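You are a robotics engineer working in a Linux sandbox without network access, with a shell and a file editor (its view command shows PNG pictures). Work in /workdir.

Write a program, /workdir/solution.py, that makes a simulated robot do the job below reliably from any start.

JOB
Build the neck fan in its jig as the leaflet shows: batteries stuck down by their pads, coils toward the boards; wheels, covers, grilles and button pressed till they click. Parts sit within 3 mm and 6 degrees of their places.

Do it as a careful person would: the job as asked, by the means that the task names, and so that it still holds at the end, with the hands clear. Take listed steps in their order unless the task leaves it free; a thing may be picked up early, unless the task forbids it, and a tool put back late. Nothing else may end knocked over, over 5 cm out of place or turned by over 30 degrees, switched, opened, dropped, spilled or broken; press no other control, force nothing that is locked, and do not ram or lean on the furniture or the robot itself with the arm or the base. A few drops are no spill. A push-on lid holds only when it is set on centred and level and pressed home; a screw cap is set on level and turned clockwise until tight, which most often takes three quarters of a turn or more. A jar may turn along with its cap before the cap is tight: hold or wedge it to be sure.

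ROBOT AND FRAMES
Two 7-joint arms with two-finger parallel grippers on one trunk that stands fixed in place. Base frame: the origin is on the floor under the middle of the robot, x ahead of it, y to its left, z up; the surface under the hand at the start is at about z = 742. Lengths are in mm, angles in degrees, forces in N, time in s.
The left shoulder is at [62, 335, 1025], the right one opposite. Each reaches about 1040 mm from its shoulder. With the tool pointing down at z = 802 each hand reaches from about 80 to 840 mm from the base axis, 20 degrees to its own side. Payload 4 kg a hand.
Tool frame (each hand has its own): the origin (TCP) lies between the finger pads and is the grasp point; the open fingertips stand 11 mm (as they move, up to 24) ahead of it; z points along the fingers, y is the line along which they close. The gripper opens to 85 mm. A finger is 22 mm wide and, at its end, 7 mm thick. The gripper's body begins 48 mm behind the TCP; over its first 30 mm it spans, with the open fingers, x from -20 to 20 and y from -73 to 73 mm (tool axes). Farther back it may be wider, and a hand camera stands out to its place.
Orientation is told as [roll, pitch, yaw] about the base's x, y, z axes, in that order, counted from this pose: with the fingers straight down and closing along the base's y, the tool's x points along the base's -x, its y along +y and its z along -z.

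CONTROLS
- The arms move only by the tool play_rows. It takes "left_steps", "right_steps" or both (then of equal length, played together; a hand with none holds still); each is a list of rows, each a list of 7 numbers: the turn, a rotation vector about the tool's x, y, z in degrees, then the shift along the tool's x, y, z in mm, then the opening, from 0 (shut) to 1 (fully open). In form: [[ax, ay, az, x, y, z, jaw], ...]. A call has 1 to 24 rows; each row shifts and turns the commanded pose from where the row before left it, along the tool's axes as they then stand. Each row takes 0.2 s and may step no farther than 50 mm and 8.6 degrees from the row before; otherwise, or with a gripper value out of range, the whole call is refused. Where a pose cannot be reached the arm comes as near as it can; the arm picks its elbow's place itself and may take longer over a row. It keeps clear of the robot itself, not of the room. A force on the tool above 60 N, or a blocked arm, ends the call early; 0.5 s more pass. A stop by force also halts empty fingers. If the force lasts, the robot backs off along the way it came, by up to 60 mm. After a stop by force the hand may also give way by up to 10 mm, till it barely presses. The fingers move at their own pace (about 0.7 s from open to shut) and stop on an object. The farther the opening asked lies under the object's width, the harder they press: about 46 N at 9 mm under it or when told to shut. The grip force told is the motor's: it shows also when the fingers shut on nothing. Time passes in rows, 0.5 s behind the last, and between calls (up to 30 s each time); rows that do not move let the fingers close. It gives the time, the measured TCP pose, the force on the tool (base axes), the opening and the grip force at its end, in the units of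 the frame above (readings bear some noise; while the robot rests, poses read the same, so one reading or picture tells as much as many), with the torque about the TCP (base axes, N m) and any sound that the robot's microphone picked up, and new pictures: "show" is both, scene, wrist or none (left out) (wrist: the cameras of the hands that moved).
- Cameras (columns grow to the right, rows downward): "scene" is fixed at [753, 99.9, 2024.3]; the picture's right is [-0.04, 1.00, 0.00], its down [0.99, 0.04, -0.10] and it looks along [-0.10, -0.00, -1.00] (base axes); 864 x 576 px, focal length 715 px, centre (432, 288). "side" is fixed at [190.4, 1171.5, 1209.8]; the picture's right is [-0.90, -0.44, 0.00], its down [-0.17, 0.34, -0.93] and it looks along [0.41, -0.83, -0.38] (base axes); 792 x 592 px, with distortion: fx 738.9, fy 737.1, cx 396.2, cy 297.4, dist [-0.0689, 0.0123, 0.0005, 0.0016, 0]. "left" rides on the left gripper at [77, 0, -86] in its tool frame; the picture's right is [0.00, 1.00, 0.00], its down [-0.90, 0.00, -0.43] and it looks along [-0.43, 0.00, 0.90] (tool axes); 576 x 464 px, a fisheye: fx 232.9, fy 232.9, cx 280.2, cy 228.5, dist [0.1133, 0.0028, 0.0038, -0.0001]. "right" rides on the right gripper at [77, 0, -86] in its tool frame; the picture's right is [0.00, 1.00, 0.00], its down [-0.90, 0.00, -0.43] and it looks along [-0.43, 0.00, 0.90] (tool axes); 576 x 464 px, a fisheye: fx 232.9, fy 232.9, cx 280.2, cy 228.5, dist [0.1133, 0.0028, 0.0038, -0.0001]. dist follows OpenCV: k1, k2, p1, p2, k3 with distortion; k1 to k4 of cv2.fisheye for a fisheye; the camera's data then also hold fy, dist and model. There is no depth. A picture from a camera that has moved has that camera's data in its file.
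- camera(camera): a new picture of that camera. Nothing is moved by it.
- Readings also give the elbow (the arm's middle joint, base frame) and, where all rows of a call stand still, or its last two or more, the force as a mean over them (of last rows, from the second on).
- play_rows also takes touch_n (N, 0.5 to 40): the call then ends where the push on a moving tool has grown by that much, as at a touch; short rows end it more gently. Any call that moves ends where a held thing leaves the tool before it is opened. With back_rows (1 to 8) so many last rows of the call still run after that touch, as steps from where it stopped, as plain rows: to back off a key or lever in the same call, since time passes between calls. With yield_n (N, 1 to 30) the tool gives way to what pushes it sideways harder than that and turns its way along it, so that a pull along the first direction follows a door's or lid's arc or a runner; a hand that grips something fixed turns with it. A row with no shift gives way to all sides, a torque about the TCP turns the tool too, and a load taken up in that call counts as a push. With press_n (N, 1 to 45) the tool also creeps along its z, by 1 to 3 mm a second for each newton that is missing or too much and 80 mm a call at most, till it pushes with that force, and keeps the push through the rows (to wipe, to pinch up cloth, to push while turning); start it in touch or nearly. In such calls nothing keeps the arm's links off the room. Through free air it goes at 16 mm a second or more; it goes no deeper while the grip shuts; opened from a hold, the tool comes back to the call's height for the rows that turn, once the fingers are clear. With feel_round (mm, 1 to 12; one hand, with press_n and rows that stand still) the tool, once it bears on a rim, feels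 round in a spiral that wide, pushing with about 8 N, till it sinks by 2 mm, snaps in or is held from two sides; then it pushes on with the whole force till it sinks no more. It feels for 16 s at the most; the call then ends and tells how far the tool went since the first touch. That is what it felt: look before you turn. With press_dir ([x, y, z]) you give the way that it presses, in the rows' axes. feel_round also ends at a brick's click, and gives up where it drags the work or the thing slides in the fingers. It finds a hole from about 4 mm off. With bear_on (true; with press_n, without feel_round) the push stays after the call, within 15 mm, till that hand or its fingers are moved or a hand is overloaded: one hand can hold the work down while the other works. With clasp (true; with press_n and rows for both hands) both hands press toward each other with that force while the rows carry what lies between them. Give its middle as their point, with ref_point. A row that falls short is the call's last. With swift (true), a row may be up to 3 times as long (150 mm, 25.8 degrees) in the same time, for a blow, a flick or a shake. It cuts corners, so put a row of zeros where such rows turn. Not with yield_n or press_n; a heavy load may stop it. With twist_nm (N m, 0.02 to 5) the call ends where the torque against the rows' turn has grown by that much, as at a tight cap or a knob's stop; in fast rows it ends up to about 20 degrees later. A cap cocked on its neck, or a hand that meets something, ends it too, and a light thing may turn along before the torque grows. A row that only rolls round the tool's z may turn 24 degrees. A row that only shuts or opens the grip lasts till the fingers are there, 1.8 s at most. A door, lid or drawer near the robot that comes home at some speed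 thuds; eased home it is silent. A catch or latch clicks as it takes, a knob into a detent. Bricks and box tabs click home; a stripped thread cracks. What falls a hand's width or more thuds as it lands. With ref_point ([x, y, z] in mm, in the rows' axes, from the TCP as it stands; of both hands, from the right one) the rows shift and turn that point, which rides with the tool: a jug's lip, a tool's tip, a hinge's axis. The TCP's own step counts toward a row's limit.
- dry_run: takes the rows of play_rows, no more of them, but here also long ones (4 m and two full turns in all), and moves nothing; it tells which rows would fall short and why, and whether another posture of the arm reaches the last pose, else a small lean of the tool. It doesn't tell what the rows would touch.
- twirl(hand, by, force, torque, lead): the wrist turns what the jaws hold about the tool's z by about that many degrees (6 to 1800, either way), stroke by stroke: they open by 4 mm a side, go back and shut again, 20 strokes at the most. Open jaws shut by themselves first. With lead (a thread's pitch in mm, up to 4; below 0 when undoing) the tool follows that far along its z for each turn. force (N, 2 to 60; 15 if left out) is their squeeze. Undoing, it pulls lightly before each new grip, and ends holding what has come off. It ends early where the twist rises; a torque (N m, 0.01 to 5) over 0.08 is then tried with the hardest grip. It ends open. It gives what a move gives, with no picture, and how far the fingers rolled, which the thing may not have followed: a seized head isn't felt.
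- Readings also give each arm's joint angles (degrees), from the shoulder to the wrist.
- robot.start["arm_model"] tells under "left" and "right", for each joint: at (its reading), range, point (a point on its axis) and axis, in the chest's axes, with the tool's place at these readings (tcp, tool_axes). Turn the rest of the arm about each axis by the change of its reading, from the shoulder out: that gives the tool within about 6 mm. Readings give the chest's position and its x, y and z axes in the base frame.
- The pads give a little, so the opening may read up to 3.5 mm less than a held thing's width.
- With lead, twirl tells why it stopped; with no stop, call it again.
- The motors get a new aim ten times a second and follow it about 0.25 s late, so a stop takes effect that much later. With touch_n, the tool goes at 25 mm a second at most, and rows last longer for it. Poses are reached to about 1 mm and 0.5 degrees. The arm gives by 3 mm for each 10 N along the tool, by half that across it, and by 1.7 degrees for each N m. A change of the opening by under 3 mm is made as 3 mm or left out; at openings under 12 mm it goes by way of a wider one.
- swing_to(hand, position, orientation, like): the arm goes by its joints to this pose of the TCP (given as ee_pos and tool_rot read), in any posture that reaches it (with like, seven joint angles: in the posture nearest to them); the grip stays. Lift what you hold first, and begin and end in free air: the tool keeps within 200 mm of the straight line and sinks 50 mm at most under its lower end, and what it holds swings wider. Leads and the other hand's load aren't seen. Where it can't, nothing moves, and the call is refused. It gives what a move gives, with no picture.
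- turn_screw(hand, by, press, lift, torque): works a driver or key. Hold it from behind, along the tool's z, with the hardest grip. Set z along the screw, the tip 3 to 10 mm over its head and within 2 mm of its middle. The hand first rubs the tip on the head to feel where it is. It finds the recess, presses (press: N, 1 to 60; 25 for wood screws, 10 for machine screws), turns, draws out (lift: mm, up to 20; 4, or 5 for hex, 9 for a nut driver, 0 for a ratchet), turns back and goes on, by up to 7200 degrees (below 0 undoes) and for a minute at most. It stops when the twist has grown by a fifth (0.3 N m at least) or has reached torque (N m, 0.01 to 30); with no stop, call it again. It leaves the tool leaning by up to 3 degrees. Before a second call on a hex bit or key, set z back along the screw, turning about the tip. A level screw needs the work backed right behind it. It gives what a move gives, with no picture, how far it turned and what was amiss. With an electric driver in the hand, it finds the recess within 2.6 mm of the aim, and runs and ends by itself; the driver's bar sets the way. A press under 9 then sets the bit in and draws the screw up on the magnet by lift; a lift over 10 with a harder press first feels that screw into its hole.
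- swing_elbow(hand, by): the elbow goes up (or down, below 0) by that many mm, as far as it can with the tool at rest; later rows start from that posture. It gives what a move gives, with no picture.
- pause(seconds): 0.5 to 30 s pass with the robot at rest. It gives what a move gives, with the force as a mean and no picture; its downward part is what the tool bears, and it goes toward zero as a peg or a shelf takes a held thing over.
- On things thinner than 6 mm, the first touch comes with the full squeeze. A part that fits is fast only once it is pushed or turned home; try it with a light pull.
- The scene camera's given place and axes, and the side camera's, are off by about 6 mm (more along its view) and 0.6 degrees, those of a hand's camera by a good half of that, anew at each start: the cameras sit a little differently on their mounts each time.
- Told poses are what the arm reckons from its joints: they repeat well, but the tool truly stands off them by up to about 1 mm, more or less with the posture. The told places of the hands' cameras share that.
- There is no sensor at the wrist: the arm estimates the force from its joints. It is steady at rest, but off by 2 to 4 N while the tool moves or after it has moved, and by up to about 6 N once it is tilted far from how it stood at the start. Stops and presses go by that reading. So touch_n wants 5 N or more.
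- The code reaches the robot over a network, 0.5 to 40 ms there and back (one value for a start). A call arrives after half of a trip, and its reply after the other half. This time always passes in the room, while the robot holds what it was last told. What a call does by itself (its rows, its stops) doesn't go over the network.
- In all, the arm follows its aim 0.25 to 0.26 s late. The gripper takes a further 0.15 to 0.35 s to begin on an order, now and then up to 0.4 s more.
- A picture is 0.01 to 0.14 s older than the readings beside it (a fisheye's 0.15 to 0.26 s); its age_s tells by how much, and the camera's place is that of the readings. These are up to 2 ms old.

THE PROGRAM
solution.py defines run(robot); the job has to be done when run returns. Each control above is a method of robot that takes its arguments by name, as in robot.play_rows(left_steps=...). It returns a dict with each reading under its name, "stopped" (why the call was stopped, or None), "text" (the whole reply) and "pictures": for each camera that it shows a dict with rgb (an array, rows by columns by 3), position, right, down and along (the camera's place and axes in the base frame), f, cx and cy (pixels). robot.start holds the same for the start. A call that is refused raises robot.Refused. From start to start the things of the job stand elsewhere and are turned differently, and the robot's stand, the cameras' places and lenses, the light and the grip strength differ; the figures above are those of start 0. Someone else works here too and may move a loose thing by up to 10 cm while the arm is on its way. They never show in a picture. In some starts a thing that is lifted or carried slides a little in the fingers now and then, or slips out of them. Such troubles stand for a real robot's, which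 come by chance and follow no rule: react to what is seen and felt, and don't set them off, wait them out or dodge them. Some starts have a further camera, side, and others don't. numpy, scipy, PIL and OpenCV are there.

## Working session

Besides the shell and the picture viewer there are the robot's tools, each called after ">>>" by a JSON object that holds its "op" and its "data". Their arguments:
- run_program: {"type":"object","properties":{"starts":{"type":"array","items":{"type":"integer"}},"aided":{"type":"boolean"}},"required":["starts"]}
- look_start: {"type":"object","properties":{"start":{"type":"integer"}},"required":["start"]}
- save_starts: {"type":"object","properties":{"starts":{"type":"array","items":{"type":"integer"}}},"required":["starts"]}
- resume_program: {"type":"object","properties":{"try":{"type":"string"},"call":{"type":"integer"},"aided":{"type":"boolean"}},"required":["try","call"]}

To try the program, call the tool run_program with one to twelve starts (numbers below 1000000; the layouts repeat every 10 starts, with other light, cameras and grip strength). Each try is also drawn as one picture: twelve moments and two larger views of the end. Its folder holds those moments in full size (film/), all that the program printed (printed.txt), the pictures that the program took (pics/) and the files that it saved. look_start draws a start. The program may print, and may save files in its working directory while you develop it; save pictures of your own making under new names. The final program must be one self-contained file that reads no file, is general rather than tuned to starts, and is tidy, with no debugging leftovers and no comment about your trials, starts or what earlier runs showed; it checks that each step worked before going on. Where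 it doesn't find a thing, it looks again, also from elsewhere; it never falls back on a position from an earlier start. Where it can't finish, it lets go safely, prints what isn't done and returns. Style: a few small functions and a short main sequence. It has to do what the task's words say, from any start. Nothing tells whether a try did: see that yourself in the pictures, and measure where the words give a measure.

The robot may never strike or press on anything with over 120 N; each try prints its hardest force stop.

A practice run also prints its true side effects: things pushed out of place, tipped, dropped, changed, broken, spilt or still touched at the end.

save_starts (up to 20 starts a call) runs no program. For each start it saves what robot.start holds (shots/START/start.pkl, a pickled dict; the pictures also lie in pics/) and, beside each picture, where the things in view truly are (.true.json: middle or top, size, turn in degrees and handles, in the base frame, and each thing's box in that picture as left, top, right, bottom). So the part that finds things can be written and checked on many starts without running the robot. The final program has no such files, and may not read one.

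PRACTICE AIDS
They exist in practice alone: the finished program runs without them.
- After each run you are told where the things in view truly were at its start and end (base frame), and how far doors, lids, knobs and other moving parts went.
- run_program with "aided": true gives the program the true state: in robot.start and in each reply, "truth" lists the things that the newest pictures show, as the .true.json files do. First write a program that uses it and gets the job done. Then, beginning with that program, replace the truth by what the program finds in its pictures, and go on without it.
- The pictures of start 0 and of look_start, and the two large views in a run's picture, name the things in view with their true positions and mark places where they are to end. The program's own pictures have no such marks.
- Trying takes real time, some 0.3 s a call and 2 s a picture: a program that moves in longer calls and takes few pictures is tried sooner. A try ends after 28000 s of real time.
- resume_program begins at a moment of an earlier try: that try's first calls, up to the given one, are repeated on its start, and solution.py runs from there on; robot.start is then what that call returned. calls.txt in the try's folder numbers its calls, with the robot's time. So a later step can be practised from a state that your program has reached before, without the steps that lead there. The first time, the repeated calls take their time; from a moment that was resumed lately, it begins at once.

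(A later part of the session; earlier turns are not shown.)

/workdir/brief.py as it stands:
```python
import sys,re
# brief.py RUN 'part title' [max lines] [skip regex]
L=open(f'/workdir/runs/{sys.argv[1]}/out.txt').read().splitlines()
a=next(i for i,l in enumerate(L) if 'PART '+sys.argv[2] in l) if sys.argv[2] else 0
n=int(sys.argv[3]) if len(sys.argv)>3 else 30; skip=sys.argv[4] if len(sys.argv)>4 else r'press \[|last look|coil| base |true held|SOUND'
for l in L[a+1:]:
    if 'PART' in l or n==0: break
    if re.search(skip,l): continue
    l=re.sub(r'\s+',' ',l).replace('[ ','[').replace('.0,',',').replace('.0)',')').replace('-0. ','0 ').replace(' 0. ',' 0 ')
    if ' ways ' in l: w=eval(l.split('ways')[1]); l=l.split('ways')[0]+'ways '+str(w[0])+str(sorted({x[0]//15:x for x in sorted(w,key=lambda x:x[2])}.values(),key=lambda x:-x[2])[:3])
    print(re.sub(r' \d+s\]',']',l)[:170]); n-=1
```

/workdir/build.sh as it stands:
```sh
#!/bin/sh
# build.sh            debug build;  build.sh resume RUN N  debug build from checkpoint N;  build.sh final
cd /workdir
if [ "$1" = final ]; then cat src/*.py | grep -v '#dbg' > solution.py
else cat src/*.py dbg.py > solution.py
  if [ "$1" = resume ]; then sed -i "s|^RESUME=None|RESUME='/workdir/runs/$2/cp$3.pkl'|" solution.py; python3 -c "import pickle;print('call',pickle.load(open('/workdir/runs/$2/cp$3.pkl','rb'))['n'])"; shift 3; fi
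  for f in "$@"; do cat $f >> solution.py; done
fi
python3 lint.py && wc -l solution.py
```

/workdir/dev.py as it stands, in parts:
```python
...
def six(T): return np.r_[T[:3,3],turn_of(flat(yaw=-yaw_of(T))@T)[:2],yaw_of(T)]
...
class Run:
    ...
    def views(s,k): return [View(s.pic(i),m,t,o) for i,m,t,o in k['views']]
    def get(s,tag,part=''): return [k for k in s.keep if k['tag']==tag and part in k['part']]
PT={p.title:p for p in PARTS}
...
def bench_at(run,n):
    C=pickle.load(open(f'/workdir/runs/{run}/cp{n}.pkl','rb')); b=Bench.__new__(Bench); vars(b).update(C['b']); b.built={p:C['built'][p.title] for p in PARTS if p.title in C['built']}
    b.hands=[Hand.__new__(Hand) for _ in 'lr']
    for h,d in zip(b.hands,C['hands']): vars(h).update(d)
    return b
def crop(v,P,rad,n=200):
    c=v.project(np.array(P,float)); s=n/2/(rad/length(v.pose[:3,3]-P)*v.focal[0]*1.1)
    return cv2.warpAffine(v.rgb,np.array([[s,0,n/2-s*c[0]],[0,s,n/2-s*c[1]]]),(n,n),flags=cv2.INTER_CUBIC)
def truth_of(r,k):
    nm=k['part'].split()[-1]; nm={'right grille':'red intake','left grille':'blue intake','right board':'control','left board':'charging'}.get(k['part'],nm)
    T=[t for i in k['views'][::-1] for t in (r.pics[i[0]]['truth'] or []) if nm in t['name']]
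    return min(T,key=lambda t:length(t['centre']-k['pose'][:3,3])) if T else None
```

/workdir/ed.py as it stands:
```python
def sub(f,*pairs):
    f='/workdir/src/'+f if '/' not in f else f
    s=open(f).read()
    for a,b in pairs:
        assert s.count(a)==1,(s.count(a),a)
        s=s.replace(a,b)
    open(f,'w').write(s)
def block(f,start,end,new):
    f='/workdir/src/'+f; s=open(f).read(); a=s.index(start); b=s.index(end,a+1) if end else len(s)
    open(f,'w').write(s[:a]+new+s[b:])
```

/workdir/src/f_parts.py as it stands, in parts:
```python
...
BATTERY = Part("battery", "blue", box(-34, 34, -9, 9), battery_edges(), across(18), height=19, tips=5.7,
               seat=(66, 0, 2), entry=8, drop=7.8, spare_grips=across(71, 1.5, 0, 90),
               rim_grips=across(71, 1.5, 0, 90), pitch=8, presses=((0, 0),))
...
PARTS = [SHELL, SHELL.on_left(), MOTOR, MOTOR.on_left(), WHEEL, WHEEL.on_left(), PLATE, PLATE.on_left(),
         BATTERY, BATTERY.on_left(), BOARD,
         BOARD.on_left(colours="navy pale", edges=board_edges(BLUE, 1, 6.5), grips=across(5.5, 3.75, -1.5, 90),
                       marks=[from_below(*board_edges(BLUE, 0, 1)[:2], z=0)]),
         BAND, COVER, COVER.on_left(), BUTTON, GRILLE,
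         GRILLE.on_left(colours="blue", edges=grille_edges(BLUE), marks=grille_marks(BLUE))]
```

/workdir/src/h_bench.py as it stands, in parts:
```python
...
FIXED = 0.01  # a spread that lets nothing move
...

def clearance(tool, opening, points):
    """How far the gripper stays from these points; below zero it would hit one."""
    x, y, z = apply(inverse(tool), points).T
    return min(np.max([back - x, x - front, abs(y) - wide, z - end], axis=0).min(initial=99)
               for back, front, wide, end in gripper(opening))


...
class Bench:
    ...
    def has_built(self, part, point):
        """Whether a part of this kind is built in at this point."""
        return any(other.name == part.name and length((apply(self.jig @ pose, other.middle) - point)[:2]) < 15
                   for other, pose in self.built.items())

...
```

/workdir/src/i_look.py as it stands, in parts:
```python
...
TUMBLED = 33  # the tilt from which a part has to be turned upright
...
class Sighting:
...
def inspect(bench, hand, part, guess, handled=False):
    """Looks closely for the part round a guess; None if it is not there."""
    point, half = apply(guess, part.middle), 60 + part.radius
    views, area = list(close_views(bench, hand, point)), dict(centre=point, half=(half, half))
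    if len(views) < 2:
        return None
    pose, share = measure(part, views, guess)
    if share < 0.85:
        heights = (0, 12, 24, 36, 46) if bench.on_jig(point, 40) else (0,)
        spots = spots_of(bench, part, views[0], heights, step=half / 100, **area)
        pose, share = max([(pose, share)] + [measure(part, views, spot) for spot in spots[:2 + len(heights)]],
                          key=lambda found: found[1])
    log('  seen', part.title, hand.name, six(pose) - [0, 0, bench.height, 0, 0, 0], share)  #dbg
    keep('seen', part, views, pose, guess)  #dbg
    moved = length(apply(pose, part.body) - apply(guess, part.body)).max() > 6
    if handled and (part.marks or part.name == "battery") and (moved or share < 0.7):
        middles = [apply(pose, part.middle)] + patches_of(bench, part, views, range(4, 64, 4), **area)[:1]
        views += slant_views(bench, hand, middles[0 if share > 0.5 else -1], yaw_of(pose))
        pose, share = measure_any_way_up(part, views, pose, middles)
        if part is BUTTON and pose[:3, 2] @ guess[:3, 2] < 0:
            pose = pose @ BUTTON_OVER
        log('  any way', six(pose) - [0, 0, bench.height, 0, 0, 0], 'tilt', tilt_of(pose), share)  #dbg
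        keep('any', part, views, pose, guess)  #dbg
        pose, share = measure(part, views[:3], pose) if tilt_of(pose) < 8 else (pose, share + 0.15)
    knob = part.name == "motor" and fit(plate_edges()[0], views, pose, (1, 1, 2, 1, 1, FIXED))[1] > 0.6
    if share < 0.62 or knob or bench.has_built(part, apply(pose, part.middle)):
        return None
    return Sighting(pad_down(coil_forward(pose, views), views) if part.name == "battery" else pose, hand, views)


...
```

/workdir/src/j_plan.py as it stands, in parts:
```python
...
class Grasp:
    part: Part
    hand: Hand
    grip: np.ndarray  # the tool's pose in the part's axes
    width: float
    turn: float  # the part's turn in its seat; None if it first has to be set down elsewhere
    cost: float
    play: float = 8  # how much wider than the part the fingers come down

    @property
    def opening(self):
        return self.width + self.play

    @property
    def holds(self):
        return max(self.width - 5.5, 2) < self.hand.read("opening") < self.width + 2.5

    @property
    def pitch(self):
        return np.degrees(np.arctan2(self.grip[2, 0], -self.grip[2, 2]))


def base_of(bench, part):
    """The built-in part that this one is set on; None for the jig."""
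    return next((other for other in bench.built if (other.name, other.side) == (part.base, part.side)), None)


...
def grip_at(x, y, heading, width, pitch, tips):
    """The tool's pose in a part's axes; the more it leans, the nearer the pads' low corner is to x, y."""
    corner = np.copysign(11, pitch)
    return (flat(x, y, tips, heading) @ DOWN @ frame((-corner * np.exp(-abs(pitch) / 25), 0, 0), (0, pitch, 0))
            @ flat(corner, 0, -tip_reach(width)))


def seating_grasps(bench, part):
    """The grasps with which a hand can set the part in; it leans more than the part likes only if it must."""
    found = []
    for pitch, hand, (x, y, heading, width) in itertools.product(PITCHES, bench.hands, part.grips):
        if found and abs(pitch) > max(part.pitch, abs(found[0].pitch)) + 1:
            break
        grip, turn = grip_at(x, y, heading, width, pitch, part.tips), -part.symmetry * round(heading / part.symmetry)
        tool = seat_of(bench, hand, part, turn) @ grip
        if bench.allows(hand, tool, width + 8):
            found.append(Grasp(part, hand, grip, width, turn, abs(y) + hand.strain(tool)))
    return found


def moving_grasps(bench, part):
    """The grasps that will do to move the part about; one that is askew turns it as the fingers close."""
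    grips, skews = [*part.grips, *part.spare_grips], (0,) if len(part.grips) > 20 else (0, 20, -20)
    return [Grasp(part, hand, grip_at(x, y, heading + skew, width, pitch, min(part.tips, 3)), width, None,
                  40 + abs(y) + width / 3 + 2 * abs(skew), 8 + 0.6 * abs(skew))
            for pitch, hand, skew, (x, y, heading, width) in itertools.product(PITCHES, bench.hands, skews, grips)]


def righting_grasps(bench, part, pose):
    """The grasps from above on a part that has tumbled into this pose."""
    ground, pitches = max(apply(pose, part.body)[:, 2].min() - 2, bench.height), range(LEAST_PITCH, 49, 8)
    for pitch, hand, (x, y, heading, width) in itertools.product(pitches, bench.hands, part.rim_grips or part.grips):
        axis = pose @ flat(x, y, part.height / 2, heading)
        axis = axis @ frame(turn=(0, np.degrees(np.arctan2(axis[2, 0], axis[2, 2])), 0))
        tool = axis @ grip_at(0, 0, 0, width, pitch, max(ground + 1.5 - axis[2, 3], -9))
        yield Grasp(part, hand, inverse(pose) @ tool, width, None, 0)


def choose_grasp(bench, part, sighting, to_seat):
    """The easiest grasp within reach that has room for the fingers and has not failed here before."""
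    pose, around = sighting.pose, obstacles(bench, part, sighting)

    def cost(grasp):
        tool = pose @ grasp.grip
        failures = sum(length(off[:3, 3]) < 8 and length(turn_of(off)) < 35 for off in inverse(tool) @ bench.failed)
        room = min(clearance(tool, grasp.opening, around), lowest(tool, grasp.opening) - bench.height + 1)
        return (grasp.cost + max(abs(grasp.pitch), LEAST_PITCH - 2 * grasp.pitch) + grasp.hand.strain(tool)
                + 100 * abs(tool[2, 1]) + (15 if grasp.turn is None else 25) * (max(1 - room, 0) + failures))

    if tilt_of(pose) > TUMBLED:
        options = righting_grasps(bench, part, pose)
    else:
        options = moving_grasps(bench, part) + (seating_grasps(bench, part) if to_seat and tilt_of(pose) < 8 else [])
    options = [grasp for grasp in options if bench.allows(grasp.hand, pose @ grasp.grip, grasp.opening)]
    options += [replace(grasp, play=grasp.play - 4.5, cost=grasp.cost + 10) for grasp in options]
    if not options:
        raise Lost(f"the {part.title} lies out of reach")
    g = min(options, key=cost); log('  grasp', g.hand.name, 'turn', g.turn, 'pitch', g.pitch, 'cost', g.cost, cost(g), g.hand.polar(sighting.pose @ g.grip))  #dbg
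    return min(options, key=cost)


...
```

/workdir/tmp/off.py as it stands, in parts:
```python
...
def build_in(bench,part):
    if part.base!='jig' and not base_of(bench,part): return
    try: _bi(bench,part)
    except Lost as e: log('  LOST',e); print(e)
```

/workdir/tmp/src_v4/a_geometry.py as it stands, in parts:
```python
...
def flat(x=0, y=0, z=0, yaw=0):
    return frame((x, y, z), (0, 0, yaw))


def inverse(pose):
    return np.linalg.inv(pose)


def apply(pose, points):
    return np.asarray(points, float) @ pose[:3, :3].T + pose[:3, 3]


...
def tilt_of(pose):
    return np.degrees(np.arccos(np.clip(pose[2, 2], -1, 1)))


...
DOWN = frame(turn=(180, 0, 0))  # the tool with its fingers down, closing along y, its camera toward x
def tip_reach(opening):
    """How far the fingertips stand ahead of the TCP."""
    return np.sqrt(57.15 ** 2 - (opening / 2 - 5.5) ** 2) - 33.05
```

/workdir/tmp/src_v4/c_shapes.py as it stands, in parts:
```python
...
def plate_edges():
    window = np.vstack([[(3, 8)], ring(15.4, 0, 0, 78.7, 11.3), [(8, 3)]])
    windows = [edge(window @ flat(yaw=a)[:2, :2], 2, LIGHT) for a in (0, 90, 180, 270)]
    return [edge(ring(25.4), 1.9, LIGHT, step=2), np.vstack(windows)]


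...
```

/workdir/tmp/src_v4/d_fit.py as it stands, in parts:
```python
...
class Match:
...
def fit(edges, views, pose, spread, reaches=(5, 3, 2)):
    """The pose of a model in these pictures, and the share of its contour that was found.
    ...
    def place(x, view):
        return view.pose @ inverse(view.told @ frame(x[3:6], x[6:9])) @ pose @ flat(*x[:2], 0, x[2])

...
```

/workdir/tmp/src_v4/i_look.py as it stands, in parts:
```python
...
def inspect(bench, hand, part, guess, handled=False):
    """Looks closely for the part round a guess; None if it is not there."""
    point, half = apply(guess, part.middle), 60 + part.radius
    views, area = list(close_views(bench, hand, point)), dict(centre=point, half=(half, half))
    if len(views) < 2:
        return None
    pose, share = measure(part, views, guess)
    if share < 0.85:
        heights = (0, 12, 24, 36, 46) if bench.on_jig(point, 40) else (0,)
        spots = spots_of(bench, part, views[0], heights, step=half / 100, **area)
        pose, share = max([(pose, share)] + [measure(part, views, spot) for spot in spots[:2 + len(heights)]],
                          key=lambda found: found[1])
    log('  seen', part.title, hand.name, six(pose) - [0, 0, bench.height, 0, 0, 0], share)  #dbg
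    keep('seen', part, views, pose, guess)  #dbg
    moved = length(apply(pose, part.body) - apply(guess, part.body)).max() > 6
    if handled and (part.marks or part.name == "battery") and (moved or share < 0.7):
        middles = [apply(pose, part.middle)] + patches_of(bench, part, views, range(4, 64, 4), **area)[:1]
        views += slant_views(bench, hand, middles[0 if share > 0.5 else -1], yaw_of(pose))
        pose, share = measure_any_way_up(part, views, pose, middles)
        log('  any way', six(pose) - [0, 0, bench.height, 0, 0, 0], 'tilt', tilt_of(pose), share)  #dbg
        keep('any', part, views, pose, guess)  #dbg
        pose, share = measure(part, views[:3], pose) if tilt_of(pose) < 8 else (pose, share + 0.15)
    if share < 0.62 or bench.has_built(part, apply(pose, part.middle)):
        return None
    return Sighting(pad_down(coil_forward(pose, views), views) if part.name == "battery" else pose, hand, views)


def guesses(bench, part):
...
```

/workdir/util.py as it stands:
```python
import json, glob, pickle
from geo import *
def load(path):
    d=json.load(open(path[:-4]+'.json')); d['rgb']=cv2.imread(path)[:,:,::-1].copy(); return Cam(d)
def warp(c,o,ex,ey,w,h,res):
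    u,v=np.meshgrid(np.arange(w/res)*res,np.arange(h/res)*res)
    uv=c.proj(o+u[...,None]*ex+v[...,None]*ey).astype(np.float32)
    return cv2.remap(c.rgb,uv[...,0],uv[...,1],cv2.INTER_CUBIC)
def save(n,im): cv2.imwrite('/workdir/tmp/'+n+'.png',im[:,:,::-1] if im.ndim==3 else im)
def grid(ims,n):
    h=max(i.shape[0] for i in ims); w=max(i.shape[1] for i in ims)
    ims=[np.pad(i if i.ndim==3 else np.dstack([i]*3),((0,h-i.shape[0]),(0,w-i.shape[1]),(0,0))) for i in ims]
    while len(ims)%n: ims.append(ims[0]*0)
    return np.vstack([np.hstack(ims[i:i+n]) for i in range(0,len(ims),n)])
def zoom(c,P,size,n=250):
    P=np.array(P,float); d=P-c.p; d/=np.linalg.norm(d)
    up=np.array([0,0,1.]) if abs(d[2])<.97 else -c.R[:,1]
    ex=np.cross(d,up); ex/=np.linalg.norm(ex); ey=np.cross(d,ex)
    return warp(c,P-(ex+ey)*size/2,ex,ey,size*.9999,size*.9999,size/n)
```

```bash
cd /workdir && python3 brief.py 028_start26 'right board' 22 'press \[|last look|coil| base |true held|SOUND|spots|TROUBLE'; echo; python3 brief.py 028_start26 'right button' 30 'press \[|last look|coil| base |true held|spots|TROUBLE'; grep -c "set down" runs/028*/out.txt; python3 - <<'EOF'
from dev import *
r=Run('028_start26'); ims=[]
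for k in (r.get('any','right board')[0],r.get('seen','right board')[-1]):
    print(truth_of(r,k))
    ims+=[crop(v,apply(k['pose'],(0,0,5)),35,330) for v in r.views(k)][:5]
save('t',grid(ims,4))
EOF
```

```text
[705] seen right board right [662.38 -167.07 0.21 0 0. -60.3 ] 0.79
[705] grasp right turn None pitch 0.0 cost 44.37 44.91 [14.72 626.77 763.34 0 0. 14.98]
[717] grip 8.4 27.4 [-0.12 -0.04 0.27 0.1 0.1 -0.1 ] [0.3 1.9 1.5]
[720] set down [424. 100. 736.05 0 0. -40.25] [0.52 0.64 0.13] [39.7 54.1 -17.6 78.9 18.5 50.3 -12.9]
[731] seen right board right [424.39 100.74 1.05 0 0. -40.79] 0.79
[731] grasp left turn -360 pitch 0.0 cost 2.95 4.79 [-32.08 435.78 765.18 0 0. -98.71]
[743] seen right board left [424.41 100.73 0.4 0 0. -40.5 ] 0.83
[752] grip 8.4 27.7 [-0.16 -0.36 -0.22 -0.1 0.1 -0.01] [-0.9 -0.6 0.3]
[756] held [-0.1 0.6 -0.02 0 -0.03 -0.1 0 0.22] 0.71
[756] FORCED OFF [1.55 2.73 0 ]
[768] seen right board left [677.83 130.93 21.87 0.14 35.98 1.83] 0.82
[778] ways (36, 0.65, 166)[(36, 0.65, 166)]
[778] any way [677.92 130.84 21.29 -0.45 36.22 1.84] tilt 36.22 0.65
[778] CHECK right board [11.01 4.28 -0.85 -0.45 36.2 0 ] rise 6.32 [52.6 -67.41 9.47 -0.45 36.22 0.46]
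[778] grasp left turn None pitch 28.22 cost 0 192.62 [-17.76 652.22 777.24 -3.09 7.39 19.71]
[792] grip 32.3 0.6 [-2.84 0.3 -16.93 0.41 -0.1 -0.08] [-1. 1.5 0.8]
[802] seen right board left [678.38 130.61 21.28 -0.27 33.72 1.38] 0.82
[802] CHECK right board [11.74 4.81 -1.11 -0.27 33.7 -0.19] rise 5.6 [53.06 -67.64 9.46 -0.27 33.72 0 ]
[802] grasp left turn None pitch 25.72 cost 0 205.67 [-17.77 652.59 777.34 -2.88 7.47 19.22]
[810] grip 32.3 0.6 [-2.07 0.06 -16.63 0.32 0.4 -0.27] [-1.6 -0.7 -1.3]
[820] seen right board left [678.76 129.78 21.71 -0.16 33.75 0.33] 0.82
[820] CHECK right board [11.63 4.79 -0.85 -0.16 33.73 -0.22] rise 5.84 [53.42 -68.49 9.9 -0.16 33.75 -1.05]

[1350] seen right button right [693.56 -107.16 0.3 0 0 0. ] 1.0
[1350] grasp left turn -330 pitch 16.0 cost 0.68 19.41 [-34.62 767.88 767.03 1.29 -15.95 4.62]
[1362] seen right button left [693.5 -107.21 0.07 0 0 0. ] 1.0
[1374] grip 12.8 38.5 [0.33 0.69 -0.44 0 0. 0 ] [1.3 0.5 -0.8]
[1378] held [-1.01 0.39 -0.01 0 -0.04 0 0 -0.08] 0.9
[1378] FORCED OFF [1.65 -4.26 0 ]
[1390] seen right button left [663.51 128.51 47.04 8.59 15.86 0.74] 0.78
[1390] CHECK right button [-2.25 2.37 1.54 8.87 15.71 -0.39] rise 3.56 [38.14 -69.38 35.22 8.59 15.86 -0.64]
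[1417] seen right button left [666.45 125.6 44.6 0 0. 123.85] 0.97
[1429] ways (2, 0.94, 152)[(2, 0.94, 152)]
[1429] any way [666.43 125.69 54.88 -95.23 150.11 -119.73] tilt 177.77 0.94
[1429] CHECK right button [0.27 0.41 9.4 177.73 4.02 -0.46] rise 9.65 [40.99 -72.27 43.06 -95.1 150.2 -121.01]
[1429] grasp left turn None pitch 137.82 cost 0 140.33 [-19.46 641.3 805.71 39.52 6.22 -80.3 ]
[1438] grip 18.7 26.5 [-0.5 -0.56 -0.74 -0.08 0 -0.17] [-0.6 0.6 2.2]
[1448] seen right button left [667.66 125.95 44.56 0 0 -119.73] 0.97
[1458] ways (2, 0.95, 120)[(2, 0.95, 121)]
[1458] any way [667.68 125.99 54.82 35.92 174.32 -68.51] tilt 177.99 0.95
[1458] CHECK right button [0.3 0.35 9.26 176.11 25.8 -0.39] rise 9.49 [42.24 -72.01 43. 36.1 174.29 -69.78]
[1458] grasp left turn None pitch 138.89 cost 0 144.56 [-19.28 636.24 805.66 34.84 -19.71 -116.89]
[1468] grip 12.8 33.9 [-1.67 -1. -3.19 -0.08 -0.42 0.04] [0.7 -0.5 6.4]
[1472] set down [436.63 47.4 742.02 -47.3 47.3 8.81] [-0.46 0.18 16.03] [70.1 76.1 -0.5 73. 52.3 90.8 -155.3]
[1483] seen right button left [433.31 37.94 0.22 0 0 8.81] 0.93
[1495] ways (0, 1, 216)[(0, 1, 217)]
[1495] any way [433.24 37.54 -0.8 -0.14 0.15 16.95] tilt 0.21 1.0
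[1495] grasp left turn -300 pitch 0.0 cost 0.71 0.81 [-38.06 474.11 764.38 0 0 -4.98]
[1504] grip 12.8 39.1 [-0.04 0.85 -0.24 -0.1 0.3 -0.05] [0. -0.6 -1.2]
[1508] held [-0.75 -0.06 0 0 -0.02 0 -0.01 -0.23] 0.85
[1512] lower [0 0] True [0.32 -0.28 0.26] [0. 1.8 0.2]
[1523] seen right button left [666.97 125.1 45.6 0 0 2. ] 1.0
[1523] CHECK right button [0.32 -0.43 0.02 0 0 0.01] rise 0.02 [41.51 -72.88 33.78 0 0 0.62]
runs/028_start24/out.txt:3
runs/028_start26/out.txt:6
runs/028_start30/out.txt:6
{'name': 'control board', 'centre': [681.0, 131.0, 761.0], 'size': [24.0, 24.0, 10.0], 'yaw': -88.0, 'tilt': 37, 'foot_top_z': [750.0, 772.0]}
{'name': 'control board', 'centre': [681.0, 131.0, 760.0], 'size': [24.0, 24.0, 10.0], 'yaw': -86.0, 'tilt': 34, 'foot_top_z': [750.0, 771.0]}
```

View /workdir/tmp/t.png

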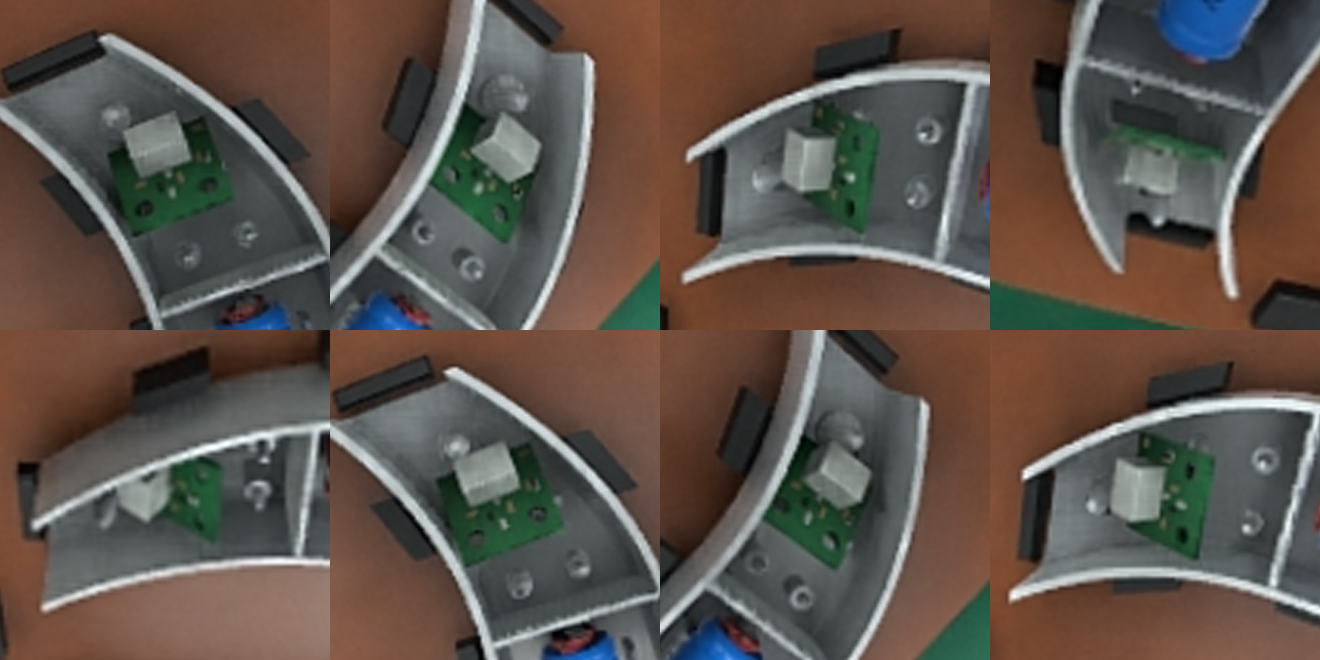

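```bash
cd /workdir && python3 - <<'EOF'
from ed import *
sub('j_plan.py',('''
    @property
    def pitch(self):
        return np.degrees(np.arctan2(self.grip[2, 0], -self.grip[2, 2]))
''',''),('''    width: float
''','''    width: float
    pitch: float  # the hand's lean at which to set the part down
'''),
('Grasp(part, hand, grip, width, turn, abs(y)','Grasp(part, hand, grip, width, pitch, turn, abs(y)'),
('min(part.tips, 3)), width, None,','min(part.tips, 3)), width, pitch, None,'),
('''        tool = axis @ grip_at(0, 0, 0, width, pitch, max(ground + 1.5 - axis[2, 3], -9))
        yield Grasp(part, hand, inverse(pose) @ tool, width, None, 0)
''','''        grip = inverse(pose) @ axis @ grip_at(0, 0, 0, width, pitch, max(ground + 1.5 - axis[2, 3], -9))
        yield Grasp(part, hand, grip, width, np.degrees(np.arctan2(grip[2, 0], -grip[2, 2])), None, 0)


def pinching_grasps(bench, part, pose):
    """The grasps on whatever stands highest of a part, to get it out of a tight place."""
    hull = apply(pose, np.vstack([part.body[::2], part.edges[:, :3] + np.outer(part.edges[:, 6], (0, 0, 1))]))
    for depth, heading in itertools.product((6, 11), range(0, 360, 15)):
        top = hull[hull[:, 2] > hull[:, 2].max() - depth]
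        axes = flat(*top.mean(axis=0)[:2], hull[:, 2].max(), heading)
        sideways = apply(inverse(axes), top)[:, 1]
        y, width = (sideways.min() + sideways.max()) / 2, np.ptp(sideways)
        for pitch, hand in itertools.product((0, 16), bench.hands):
            grip = inverse(pose) @ axes @ grip_at(0, y, 0, width, pitch, -depth)
            yield Grasp(part, hand, grip, width, pitch, None, 80 + tilt_of(pose) / 2 + width - 2 * depth)
'''),
('''    if tilt_of(pose) > TUMBLED:
        options = righting_grasps(bench, part, pose)
    else:
        options = moving_grasps(bench, part) + (seating_grasps(bench, part) if to_seat and tilt_of(pose) < 8 else [])
''','''    tilt = tilt_of(pose)
    options = seating_grasps(bench, part) if tilt < 8 and to_seat else []
    options += moving_grasps(bench, part) if tilt < 60 else []
    options += righting_grasps(bench, part, pose) if tilt > TUMBLED else []
    options += pinching_grasps(bench, part, pose) if part.radius < 30 else []
'''),
('(15 if grasp.turn is None else 25) * (max(1 - room, 0) + failures))','(15 if grasp.turn is None else 25) * max(1 - room, 0) + 25 * failures)'),
('max(self.width - 5.5, 2) <','max(self.width - 5.5, 1) <'))
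EOF
python3 - <<'EOF'
import dev,time; from dev import *
dev.log=print
r=Run('028_start26'); b=bench_at('028_start26',10); p=PT['right board']
for k in (r.get('any','right board')[0],r.get('seen','right board')[-1]):
  b.failed=b.failed[:0]
  for i in range(5):
    t=time.time(); g=choose_grasp(b,p,Sighting(k['pose'],b.hands[0],r.views(k)),True); T=k['pose']@g.grip
    print('    ',round(g.width,1),g.play,six(inverse(b.jig)@T@flat(z=tip_reach(g.width))@DOWN),round(time.time()-t,1)); b.failed=np.r_[b.failed,[T]]
EOF
grep -h " grip " runs/02*/out.txt | awk '$4<3' | head -3
```

```text
  grasp left turn None pitch 0 cost 114.79942151367861 157.86977584929133 [-17.93 650.26 778.21  -0.     0.   -42.07]
     28.7 3.5 [ 53.59 -68.01   6.76   0.    -0.   -61.17] 0.4
  grasp left turn None pitch 0 cost 114.79942151367884 160.5655698304389 [-17.93 650.26 778.21   0.    -0.   137.93]
     28.7 3.5 [ 53.59 -68.01   6.76  -0.     0.   118.83] 0.4
  grasp left turn None pitch 0 cost 114.79942151367861 182.86977584929133 [-17.93 650.26 778.21  -0.     0.   -42.07]
     28.7 3.5 [ 53.59 -68.01   6.76   0.    -0.   -61.17] 0.5
  grasp left turn None pitch 0 cost 114.79942151367884 185.5655698304389 [-17.93 650.26 778.21   0.    -0.   137.93]
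     28.7 3.5 [ 53.59 -68.01   6.76  -0.     0.   118.83] 0.5
  grasp left turn None pitch 28.222010454813596 cost 0 196.49058446015962 [-17.76 652.22 777.24  -3.09   7.39  19.71]
     24 8 [ 52.77 -67.06   5.7   -0.42   8.     0.78] 0.5
  grasp left turn None pitch 0 cost 113.56091634203464 156.375930969937 [-17.92 650.36 777.56  -0.     0.   -42.08]
     28.7 3.5 [ 53.71 -67.96   6.1    0.    -0.   -61.17] 0.4
  grasp left turn None pitch 0 cost 113.56091634203464 159.0712938955055 [-17.92 650.36 777.56   0.    -0.   137.92]
     28.7 3.5 [ 53.71 -67.96   6.1   -0.     0.   118.83] 0.4
  grasp left turn None pitch 0 cost 113.56091634203464 181.375930969937 [-17.92 650.36 777.56  -0.     0.   -42.08]
     28.7 3.5 [ 53.71 -67.96   6.1    0.    -0.   -61.17] 0.4
  grasp left turn None pitch 0 cost 113.56091634203464 184.0712938955055 [-17.92 650.36 777.56   0.    -0.   137.92]
     28.7 3.5 [ 53.71 -67.96   6.1   -0.     0.   118.83] 0.4
  grasp left turn None pitch 32 cost 54.0 191.1153898957632 [-17.39 662.96 782.63  -0.63   1.66  21.44]
     12 3.5 [ 66.84 -66.36  10.5    0.02   1.78   2.88] 0.4
[477 814s]   grip 0.0 27.7 [ 1.9  -0.42 -4.13  0.33  0.1   0.24] [-1.7 -2.   4.6]
```

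```bash
cd /workdir && python3 - <<'EOF'
from ed import *
sub('h_bench.py',('''def clearance(tool, opening, points):
    """How far the gripper stays from these points; below zero it would hit one."""
    x, y, z = apply(inverse(tool), points).T
    return min(np.max([back - x, x - front, abs(y) - wide, z - end], axis=0).min(initial=99)
''','''def clearance(tool, opening, points, sideways=1):
    """How far the gripper stays from these points, with a weight on gaps at its sides; below zero it would hit one."""
    x, y, z = apply(inverse(tool), points).T
    return min(np.maximum(sideways * np.max([back - x, x - front, abs(y) - wide], axis=0), z - end).min(initial=99)
'''))
sub('j_plan.py',('clearance(tool, grasp.opening, around)','clearance(tool, grasp.opening, around, 3)'),('max(1 - room, 0)','max(2 - room, 0)'),('- bench.height + 1)','- bench.height + 2)'))
EOF
cat > tmp/g1.py <<'EOF'
import sys; sys.path.insert(0,'/workdir')
import dev,time; from dev import *
L=[]; dev.log=lambda *a:L.append(a)
r=Run('028_start26'); b=bench_at('028_start26',10); p=PT['right board']
for k in (r.get('any','right board')[0],):
  b.failed=b.failed[:0]
  for i in range(7):
    g=choose_grasp(b,p,Sighting(k['pose'],b.hands[0],r.views(k)),True); T=k['pose']@g.grip
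    print('    ',round(L[-1][8]),round(g.width,1),g.play,six(inverse(b.jig)@T@flat(z=tip_reach(g.width))@DOWN)); b.failed=np.r_[b.failed,[T]]
for n in ('025_start21','025_start22','025_start23','028_start24','021_start5','028_start26','028_start30'):
    r=Run(n)
    for i,p in enumerate(PARTS):
        K=r.get('seen',p.title)[2*(p is BATTERY):]
        if not K or not glob.glob(f'runs/{n}/cp{i}.pkl'): continue
        k=K[0]; b=bench_at(n,i); b.failed=np.zeros((0,4,4))
        if p.base!='jig' and not base_of(b,p): continue
        g=choose_grasp(b,p,Sighting(k['pose'],b.hands[0],r.views(k)),True)
        if L[-1][8]>35 or g.play!=8: print(n[9:],p.title,g.hand.name,g.turn,g.pitch,g.width,g.play,round(g.cost),round(L[-1][8]))
EOF
python3 tmp/g1.py
```

```text
     200 28.3 8 [ 55.23 -71.44  14.79   0.   -16.   -61.17]
     211 25.9 8 [ 52.55 -62.35  14.79  -0.   -16.   103.83]
     225 28.3 8 [ 55.23 -71.44  14.79   0.   -16.   -61.17]
     236 25.9 8 [ 52.55 -62.35  14.79  -0.   -16.   103.83]
     250 28.3 8 [ 55.23 -71.44  14.79   0.   -16.   -61.17]
     261 25.9 8 [ 52.55 -62.35  14.79  -0.   -16.   103.83]
     275 28.3 8 [ 55.23 -71.44  14.79   0.   -16.   -61.17]
21 right board right None 0 12 8.0 44 45
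21 neck band left -360 32 15 8 2 39
22 right motor right None -39.78373509416915 19 3.5 10 189
22 left motor right None 32 14 3.5 55 210
22 left wheel left None 32 41.4 8.0 54 90
22 right battery right None 16 18 8.0 46 65
22 right board right None 40 8.6 8.0 44 88
22 left board left None 8 12 8.0 44 54
22 neck band left None 24 15 8.0 72 99
23 left shell left 0 8 52 8 1 113
23 right wheel right None 8 41.4 8.0 54 64
23 neck band left None 0 15 8.0 45 46
23 left grille left None 32 42 8.0 54 91
24 left board left None 24 5.5 8.0 43 71
24 neck band left -360 32 15 8 17 53
5 left shell left None 0 52 8.0 57 59
5 left battery right None 8 18 8.0 46 57
5 left cover left None 0 51.5 8.0 57 58
26 left battery right None 0 18 8.0 46 47
26 right board right None 0 8.6 8.0 44 45
26 neck band left -360 32 15 8 28 65
26 right grille right None 32 42 8.0 54 91
30 right wheel right None 40 41.4 8.0 54 100
30 left battery right None 40 18 8.0 46 91
30 right board right None 0 12 8.0 44 45
30 left board left None 32 12 8.0 44 80
```

```bash
cd /workdir && python3 - <<'EOF'
from ed import *
block('j_plan.py','def pinching_grasps','def choose_grasp','''def pinching_grasps(bench, part, pose):
    """The grasps on whatever stands highest of a part, to get it out of a tight place."""
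    hull = apply(pose, np.vstack([part.body[::2], part.edges[:, :3] + np.outer(part.edges[:, 6], (0, 0, 1))]))
    tips = hull[:, 2].max() - 8
    top = hull[hull[:, 2] > tips]
    for pitch, hand, heading in itertools.product((0, 16), bench.hands, range(0, 360, 15)):
        axes = flat(*top.mean(axis=0)[:2], 0, heading)
        y = apply(inverse(axes), top)[:, 1]
        grip = inverse(pose) @ axes @ grip_at(0, (y.min() + y.max()) / 2, 0, np.ptp(y), pitch, tips)
        yield Grasp(part, hand, grip, np.ptp(y), pitch, None, 60 + tilt_of(pose) / 2 + np.ptp(y))


''')
EOF
python3 tmp/g1.py | head -7;  python3 brief.py 025_start22 'right motor' 8;  python3 brief.py 025_start22 'left motor' 8
```

```text
     203 28.7 3.5 [ 55.87 -72.17  12.79   0.   -16.   -61.17]
     208 28.7 8 [ 53.57 -67.99   9.76  -0.     0.   118.83]
     228 28.7 3.5 [ 55.87 -72.17  12.79   0.   -16.   -61.17]
     233 28.7 8 [ 53.57 -67.99   9.76  -0.     0.   118.83]
     253 28.7 3.5 [ 55.87 -72.17  12.79   0.   -16.   -61.17]
     258 28.7 8 [ 53.57 -67.99   9.76  -0.     0.   118.83]
     278 28.7 3.5 [ 55.87 -72.17  12.79   0.   -16.   -61.17]
[150] spots right motor [(0.79, 628, -126, 740), (0.57, 878, -202, 740), (0.53, 380, 192, 740), (0.37, 786, 432, 740)]
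[160] spots right motor [(0.34, 877, -202, 740), (0, 873, -150, 740), (0, 822, -146, 740), (0, 922, -151, 740)]
[160] seen right motor right [879.43 -205.87 2.44 -35.49 -18.17 3.16] 0.56
[169] seen right motor right [628.33 -124.83 -0.35 0 0 0 ] 0.89
[169] grasp right turn -15 pitch 0.0 cost 0.32 0.64 [19.85 604.23 766.48 0 0 -4.85]
[176] grip 14.0 44.9 [0.08 0.55 0.06 -0.2 0 -0.2 ] [-0.9 0.5 -0.6]
[180] held [0.12 0.34 0 0. -0.03 0 -0.01 -0.16] 0.43 | [-3.06 3.61 4.37] 0.34
[184] lower [0 0] True [0.53 -0.18 -0.87] [-1.1 0.5 -0.3]
[198] spots left motor [(0.57, 878, -202, 740), (0.54, 380, 192, 740), (0.35, 786, 432, 740), (0.35, 568, 20, 740)]
[208] spots left motor [(0.34, 877, -201, 740), (0, 877, -150, 740), (0, 828, -148, 740), (0, 926, -152, 740)]
[208] seen left motor right [875.85 -197.34 1.3 31.79 9.34 1.59] 0.56
[217] seen left motor right [380.68 191.49 -0.43 0 0 0 ] 0.97
[217] grasp left turn 30 pitch 0.0 cost 0.07 1.37 [-23.36 349.31 766.4 0 0 -6.64]
[228] seen left motor left [380.22 192.3 -0.69 0 0 0 ] 0.95
[235] grip 14.0 44.6 [0.04 0.09 -0.16 -0.2 0 0 ] [0.6 -0.2 0 ]
[239] held [-0.6 -0.4 -0.01 0 -0.02 0 0 -0.09] 0.36 | [-2.37 2.17 -3.69] 0.39
```

```bash
cd /workdir && python3 - <<'EOF'
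from ed import *
sub('j_plan.py',('for pitch, hand, heading in itertools.product((0, 16), bench.hands, range(0, 360, 15)):','for pitch, hand, x, heading in itertools.product((0, 16), bench.hands, (0, -4, 4), range(0, 360, 15)):'),
('grip_at(0, (y.min()','grip_at(x, (y.min()'),('60 + tilt_of(pose) / 2 + np.ptp(y))','60 + tilt_of(pose) / 2 + np.ptp(y) + abs(x))'))
sub('i_look.py',('''    knob = part.name == "motor" and fit(plate_edges()[0], views, pose, (1, 1, 2, 1, 1, FIXED))[1] > 0.6
    if share < 0.62 or knob or bench.has_built(part, apply(pose, part.middle)):
        return None
''','''    if share < 0.62 or bench.has_built(part, apply(pose, part.middle)):
        return None
    if part.name == "motor" and (share < 0.7 or fit(plate_edges()[0], views, pose, (1, 1, 2, 1, 1, FIXED))[1] > 0.6):
        return None  # a board's socket and a plate's knob look much like a motor
'''))
EOF
sed -i 's/except Lost as e: log(.  LOST.,e)$/except Lost as e: log("  LOST",e); print(e)/' tmp/drop.py; cat >> tmp/drop.py <<'EOF'
import builtins
def print(*a,**k):
    if k or 'Not done' in a[0] or 'built' in a[0] or 'Stopped' in a[0]: builtins.print(*a,**k)
EOF
sed -i 's/print(e)/builtins.print(e)/' tmp/drop.py; ./build.sh tmp/drop.py
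```

```text
1452 solution.py
```

>>> {"op": "run_program", "data": {"starts": [27,28,29,35], "aided": true}}

```text
start 27: the program ran to its end; ended at 2903 s after 1672 calls; force stops 0; side effects: none; picture: runs/029_start27/film.png
truly, at the start (base frame, mm): left bare shell middle [560.0, 189.0, 743.0], turned 100.0 degrees; blower motor middle [493.0, 486.0, 739.0], turned -47.0 degrees; window plate middle [641.0, 476.0, 737.0], turned 3.0 degrees; padded battery middle [466.0, -243.0, 742.0], turned -165.0 degrees; charging board middle [523.0, 422.0, 737.0], turned 10.0 degrees; right bare shell middle [499.0, -471.0, 743.0], turned -143.0 degrees; blower motor middle [825.0, -302.0, 739.0], turned 23.0 degrees; window plate middle [565.0, -323.0, 737.0], turned -100.0 degrees; padded battery middle [806.0, -484.0, 742.0], turned 108.0 degrees; control board middle [688.0, -434.0, 737.0], turned 110.0 degrees; neck band middle [905.0, 474.0, 738.0], turned -133.0 degrees; blower wheel middle [728.0, 276.0, 739.0], turned 109.0 degrees; left shell cover middle [580.0, 324.0, 740.0], turned -69.0 degrees; blue intake grille middle [765.0, 422.0, 737.0], turned -68.0 degrees; blower wheel middle [419.0, 48.0, 739.0], turned 110.0 degrees; right shell cover middle [702.0, -204.0, 741.0], turned 157.0 degrees
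truly, at the end (base frame, mm): left bare shell middle [620.0, 85.0, 755.0], turned -89.0 degrees; blower motor middle [550.0, 89.0, 753.0], turned 31.0 degrees; window plate middle [550.0, 89.0, 769.0], turned 92.0 degrees; padded battery middle [618.0, 91.0, 756.0], turned 1.0 degrees; charging board middle [675.0, 89.0, 759.0], turned -90.0 degrees; right bare shell middle [623.0, -54.0, 755.0], turned -89.0 degrees; blower motor middle [554.0, -62.0, 753.0], turned 27.0 degrees; window plate middle [554.0, -62.0, 769.0], turned -85.0 degrees; padded battery middle [621.0, -60.0, 756.0], turned 2.0 degrees; control board middle [678.0, -56.0, 759.0], turned -85.0 degrees; neck band middle [724.0, 17.0, 756.0], turned -89.0 degrees; blower wheel middle [550.0, 89.0, 756.0], turned 108.0 degrees; left shell cover middle [620.0, 85.0, 770.0], turned -89.0 degrees; blue intake grille middle [551.0, 89.0, 779.0], turned -81.0 degrees; blower wheel middle [554.0, -62.0, 756.0], turned 70.0 degrees; right shell cover middle [623.0, -54.0, 771.0], turned -89.0 degrees
The neck fan is built.

start 28: the program ran to its end; ended at 2951 s after 1678 calls; force stops 0; side effects: none; picture: runs/029_start28/film.png
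truly, at the start (base frame, mm): left bare shell middle [412.0, 214.0, 748.0], turned 167.0 degrees; blower motor middle [540.0, 547.0, 744.0], turned -108.0 degrees; window plate middle [839.0, 455.0, 742.0], turned 57.0 degrees; padded battery middle [605.0, 112.0, 759.0], turned -92.0 degrees; charging board middle [658.0, 359.0, 742.0], turned 48.0 degrees; right bare shell middle [537.0, -120.0, 748.0], turned -77.0 degrees; blower motor middle [548.0, -281.0, 744.0], turned 165.0 degrees; window plate middle [963.0, -139.0, 742.0], turned -104.0 degrees; padded battery middle [835.0, -305.0, 747.0], turned 165.0 degrees; control board middle [646.0, -243.0, 742.0], turned 158.0 degrees; neck band middle [696.0, 626.0, 743.0], turned -135.0 degrees; blower wheel middle [440.0, 523.0, 744.0], turned -60.0 degrees; left shell cover middle [596.0, 448.0, 745.0], turned -78.0 degrees; blue intake grille middle [754.0, 417.0, 742.0], turned 45.0 degrees; blower wheel middle [537.0, -356.0, 744.0], turned 25.0 degrees; right shell cover middle [769.0, -142.0, 746.0], turned 101.0 degrees
truly, at the end (base frame, mm): left bare shell middle [619.0, 211.0, 760.0], turned -84.0 degrees; blower motor middle [549.0, 210.0, 758.0], turned -128.0 degrees; window plate middle [551.0, 209.0, 774.0], turned 8.0 degrees; padded battery middle [440.0, 67.0, 747.0], turned -95.0 degrees; charging board middle [673.0, 220.0, 764.0], turned -83.0 degrees; right bare shell middle [513.0, -41.0, 748.0], turned -100.0 degrees; blower motor middle [444.0, -34.0, 746.0], turned 153.0 degrees; window plate middle [444.0, -34.0, 762.0], turned -97.0 degrees; padded battery middle [507.0, -45.0, 749.0], turned -10.0 degrees; control board middle [689.0, 78.0, 754.0], turned -84.0 degrees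; neck band middle [745.0, 163.0, 758.0], turned -66.0 degrees; blower wheel middle [549.0, 210.0, 761.0], turned -85.0 degrees; left shell cover middle [619.0, 211.0, 775.0], turned -84.0 degrees; blue intake grille middle [550.0, 210.0, 784.0], turned 51.0 degrees; blower wheel middle [444.0, -34.0, 749.0], turned 17.0 degrees; right shell cover middle [636.0, 74.0, 758.0], turned -85.0 degrees
the right battery could not be built in
the left battery could not be built in
the right cover could not be built in
Not done: right battery, left battery, right cover, right button, right grille

start 29: the program ran to its end; ended at 3082 s after 1735 calls; force stops 0; side effects: none; picture: runs/029_start29/film.png
truly, at the start (base frame, mm): left bare shell middle [668.0, 287.0, 751.0], turned -89.0 degrees; blower motor middle [528.0, 406.0, 747.0], turned 20.0 degrees; window plate middle [633.0, 518.0, 745.0], turned -173.0 degrees; padded battery middle [540.0, -274.0, 750.0], turned 135.0 degrees; charging board middle [527.0, 278.0, 745.0], turned 153.0 degrees; right bare shell middle [741.0, -61.0, 751.0], turned -85.0 degrees; blower motor middle [557.0, -81.0, 747.0], turned 151.0 degrees; window plate middle [560.0, -397.0, 745.0], turned -30.0 degrees; padded battery middle [765.0, -366.0, 750.0], turned -107.0 degrees; control board middle [699.0, -327.0, 745.0], turned -131.0 degrees; neck band middle [830.0, 543.0, 746.0], turned 152.0 degrees; blower wheel middle [705.0, 593.0, 747.0], turned 6.0 degrees; left shell cover middle [713.0, 396.0, 748.0], turned -92.0 degrees; blue intake grille middle [477.0, 523.0, 745.0], turned -18.0 degrees; blower wheel middle [487.0, 32.0, 747.0], turned 85.0 degrees; right shell cover middle [683.0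, -170.0, 749.0], turned -93.0 degrees
truly, at the end (base frame, mm): left bare shell middle [642.0, 173.0, 763.0], turned -84.0 degrees; blower motor middle [573.0, 171.0, 761.0], turned 12.0 degrees; window plate middle [572.0, 171.0, 777.0], turned -174.0 degrees; padded battery middle [641.0, 177.0, 764.0], turned 6.0 degrees; charging board middle [697.0, 181.0, 767.0], turned -84.0 degrees; right bare shell middle [654.0, 35.0, 763.0], turned -85.0 degrees; blower motor middle [585.0, 23.0, 761.0], turned 128.0 degrees; window plate middle [585.0, 23.0, 777.0], turned 5.0 degrees; padded battery middle [652.0, 30.0, 764.0], turned 5.0 degrees; control board middle [708.0, 37.0, 767.0], turned -84.0 degrees; neck band middle [750.0, 113.0, 764.0], turned -85.0 degrees; blower wheel middle [573.0, 171.0, 764.0], turned 0.0 degrees; left shell cover middle [642.0, 173.0, 778.0], turned -84.0 degrees; blue intake grille middle [573.0, 171.0, 787.0], turned -46.0 degrees; blower wheel middle [585.0, 23.0, 764.0], turned 120.0 degrees; right shell cover middle [654.0, 35.0, 779.0], turned -85.0 degrees
the left battery could not be built in
Not done: left battery

start 35: the program ran to its end; ended at 2665 s after 1547 calls; force stops 0; side effects: none; picture: runs/029_start35/film.png
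truly, at the start (base frame, mm): left bare shell middle [393.0, 328.0, 749.0], turned 94.0 degrees; blower motor middle [660.0, 410.0, 745.0], turned -39.0 degrees; window plate middle [813.0, 596.0, 743.0], turned -64.0 degrees; padded battery middle [442.0, -212.0, 748.0], turned -149.0 degrees; charging board middle [324.0, 549.0, 743.0], turned -62.0 degrees; right bare shell middle [590.0, -28.0, 749.0], turned -90.0 degrees; blower motor middle [489.0, -223.0, 745.0], turned -57.0 degrees; window plate middle [299.0, -28.0, 743.0], turned -62.0 degrees; padded battery middle [726.0, -63.0, 748.0], turned 101.0 degrees; control board middle [690.0, -301.0, 743.0], turned -54.0 degrees; neck band middle [797.0, 408.0, 744.0], turned -41.0 degrees; blower wheel middle [512.0, 677.0, 744.0], turned 132.0 degrees; left shell cover middle [466.0, 467.0, 745.0], turned 106.0 degrees; blue intake grille middle [735.0, 540.0, 742.0], turned 156.0 degrees; blower wheel middle [620.0, -198.0, 744.0], turned -91.0 degrees; right shell cover middle [590.0, -116.0, 747.0], turned -90.0 degrees
truly, at the end (base frame, mm): left bare shell middle [582.0, 230.0, 761.0], turned -90.0 degrees; blower motor middle [512.0, 236.0, 759.0], turned -51.0 degrees; window plate middle [513.0, 235.0, 774.0], turned -96.0 degrees; padded battery middle [580.0, 86.0, 762.0], turned 0.0 degrees; charging board middle [637.0, 233.0, 765.0], turned -91.0 degrees; right bare shell middle [583.0, 91.0, 761.0], turned -90.0 degrees; blower motor middle [514.0, 86.0, 759.0], turned -40.0 degrees; window plate middle [514.0, 86.0, 774.0], turned 0.0 degrees; padded battery middle [580.0, 236.0, 762.0], turned -1.0 degrees; control board middle [637.0, 89.0, 765.0], turned -85.0 degrees; neck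 band middle [685.0, 161.0, 762.0], turned -90.0 degrees; blower wheel middle [512.0, 236.0, 762.0], turned 6.0 degrees; left shell cover middle [582.0, 230.0, 776.0], turned -90.0 degrees; blue intake grille middle [513.0, 235.0, 785.0], turned 145.0 degrees; blower wheel middle [514.0, 86.0, 762.0], turned -109.0 degrees; right shell cover middle [583.0, 91.0, 777.0], turned -90.0 degrees
The neck fan is built.
```

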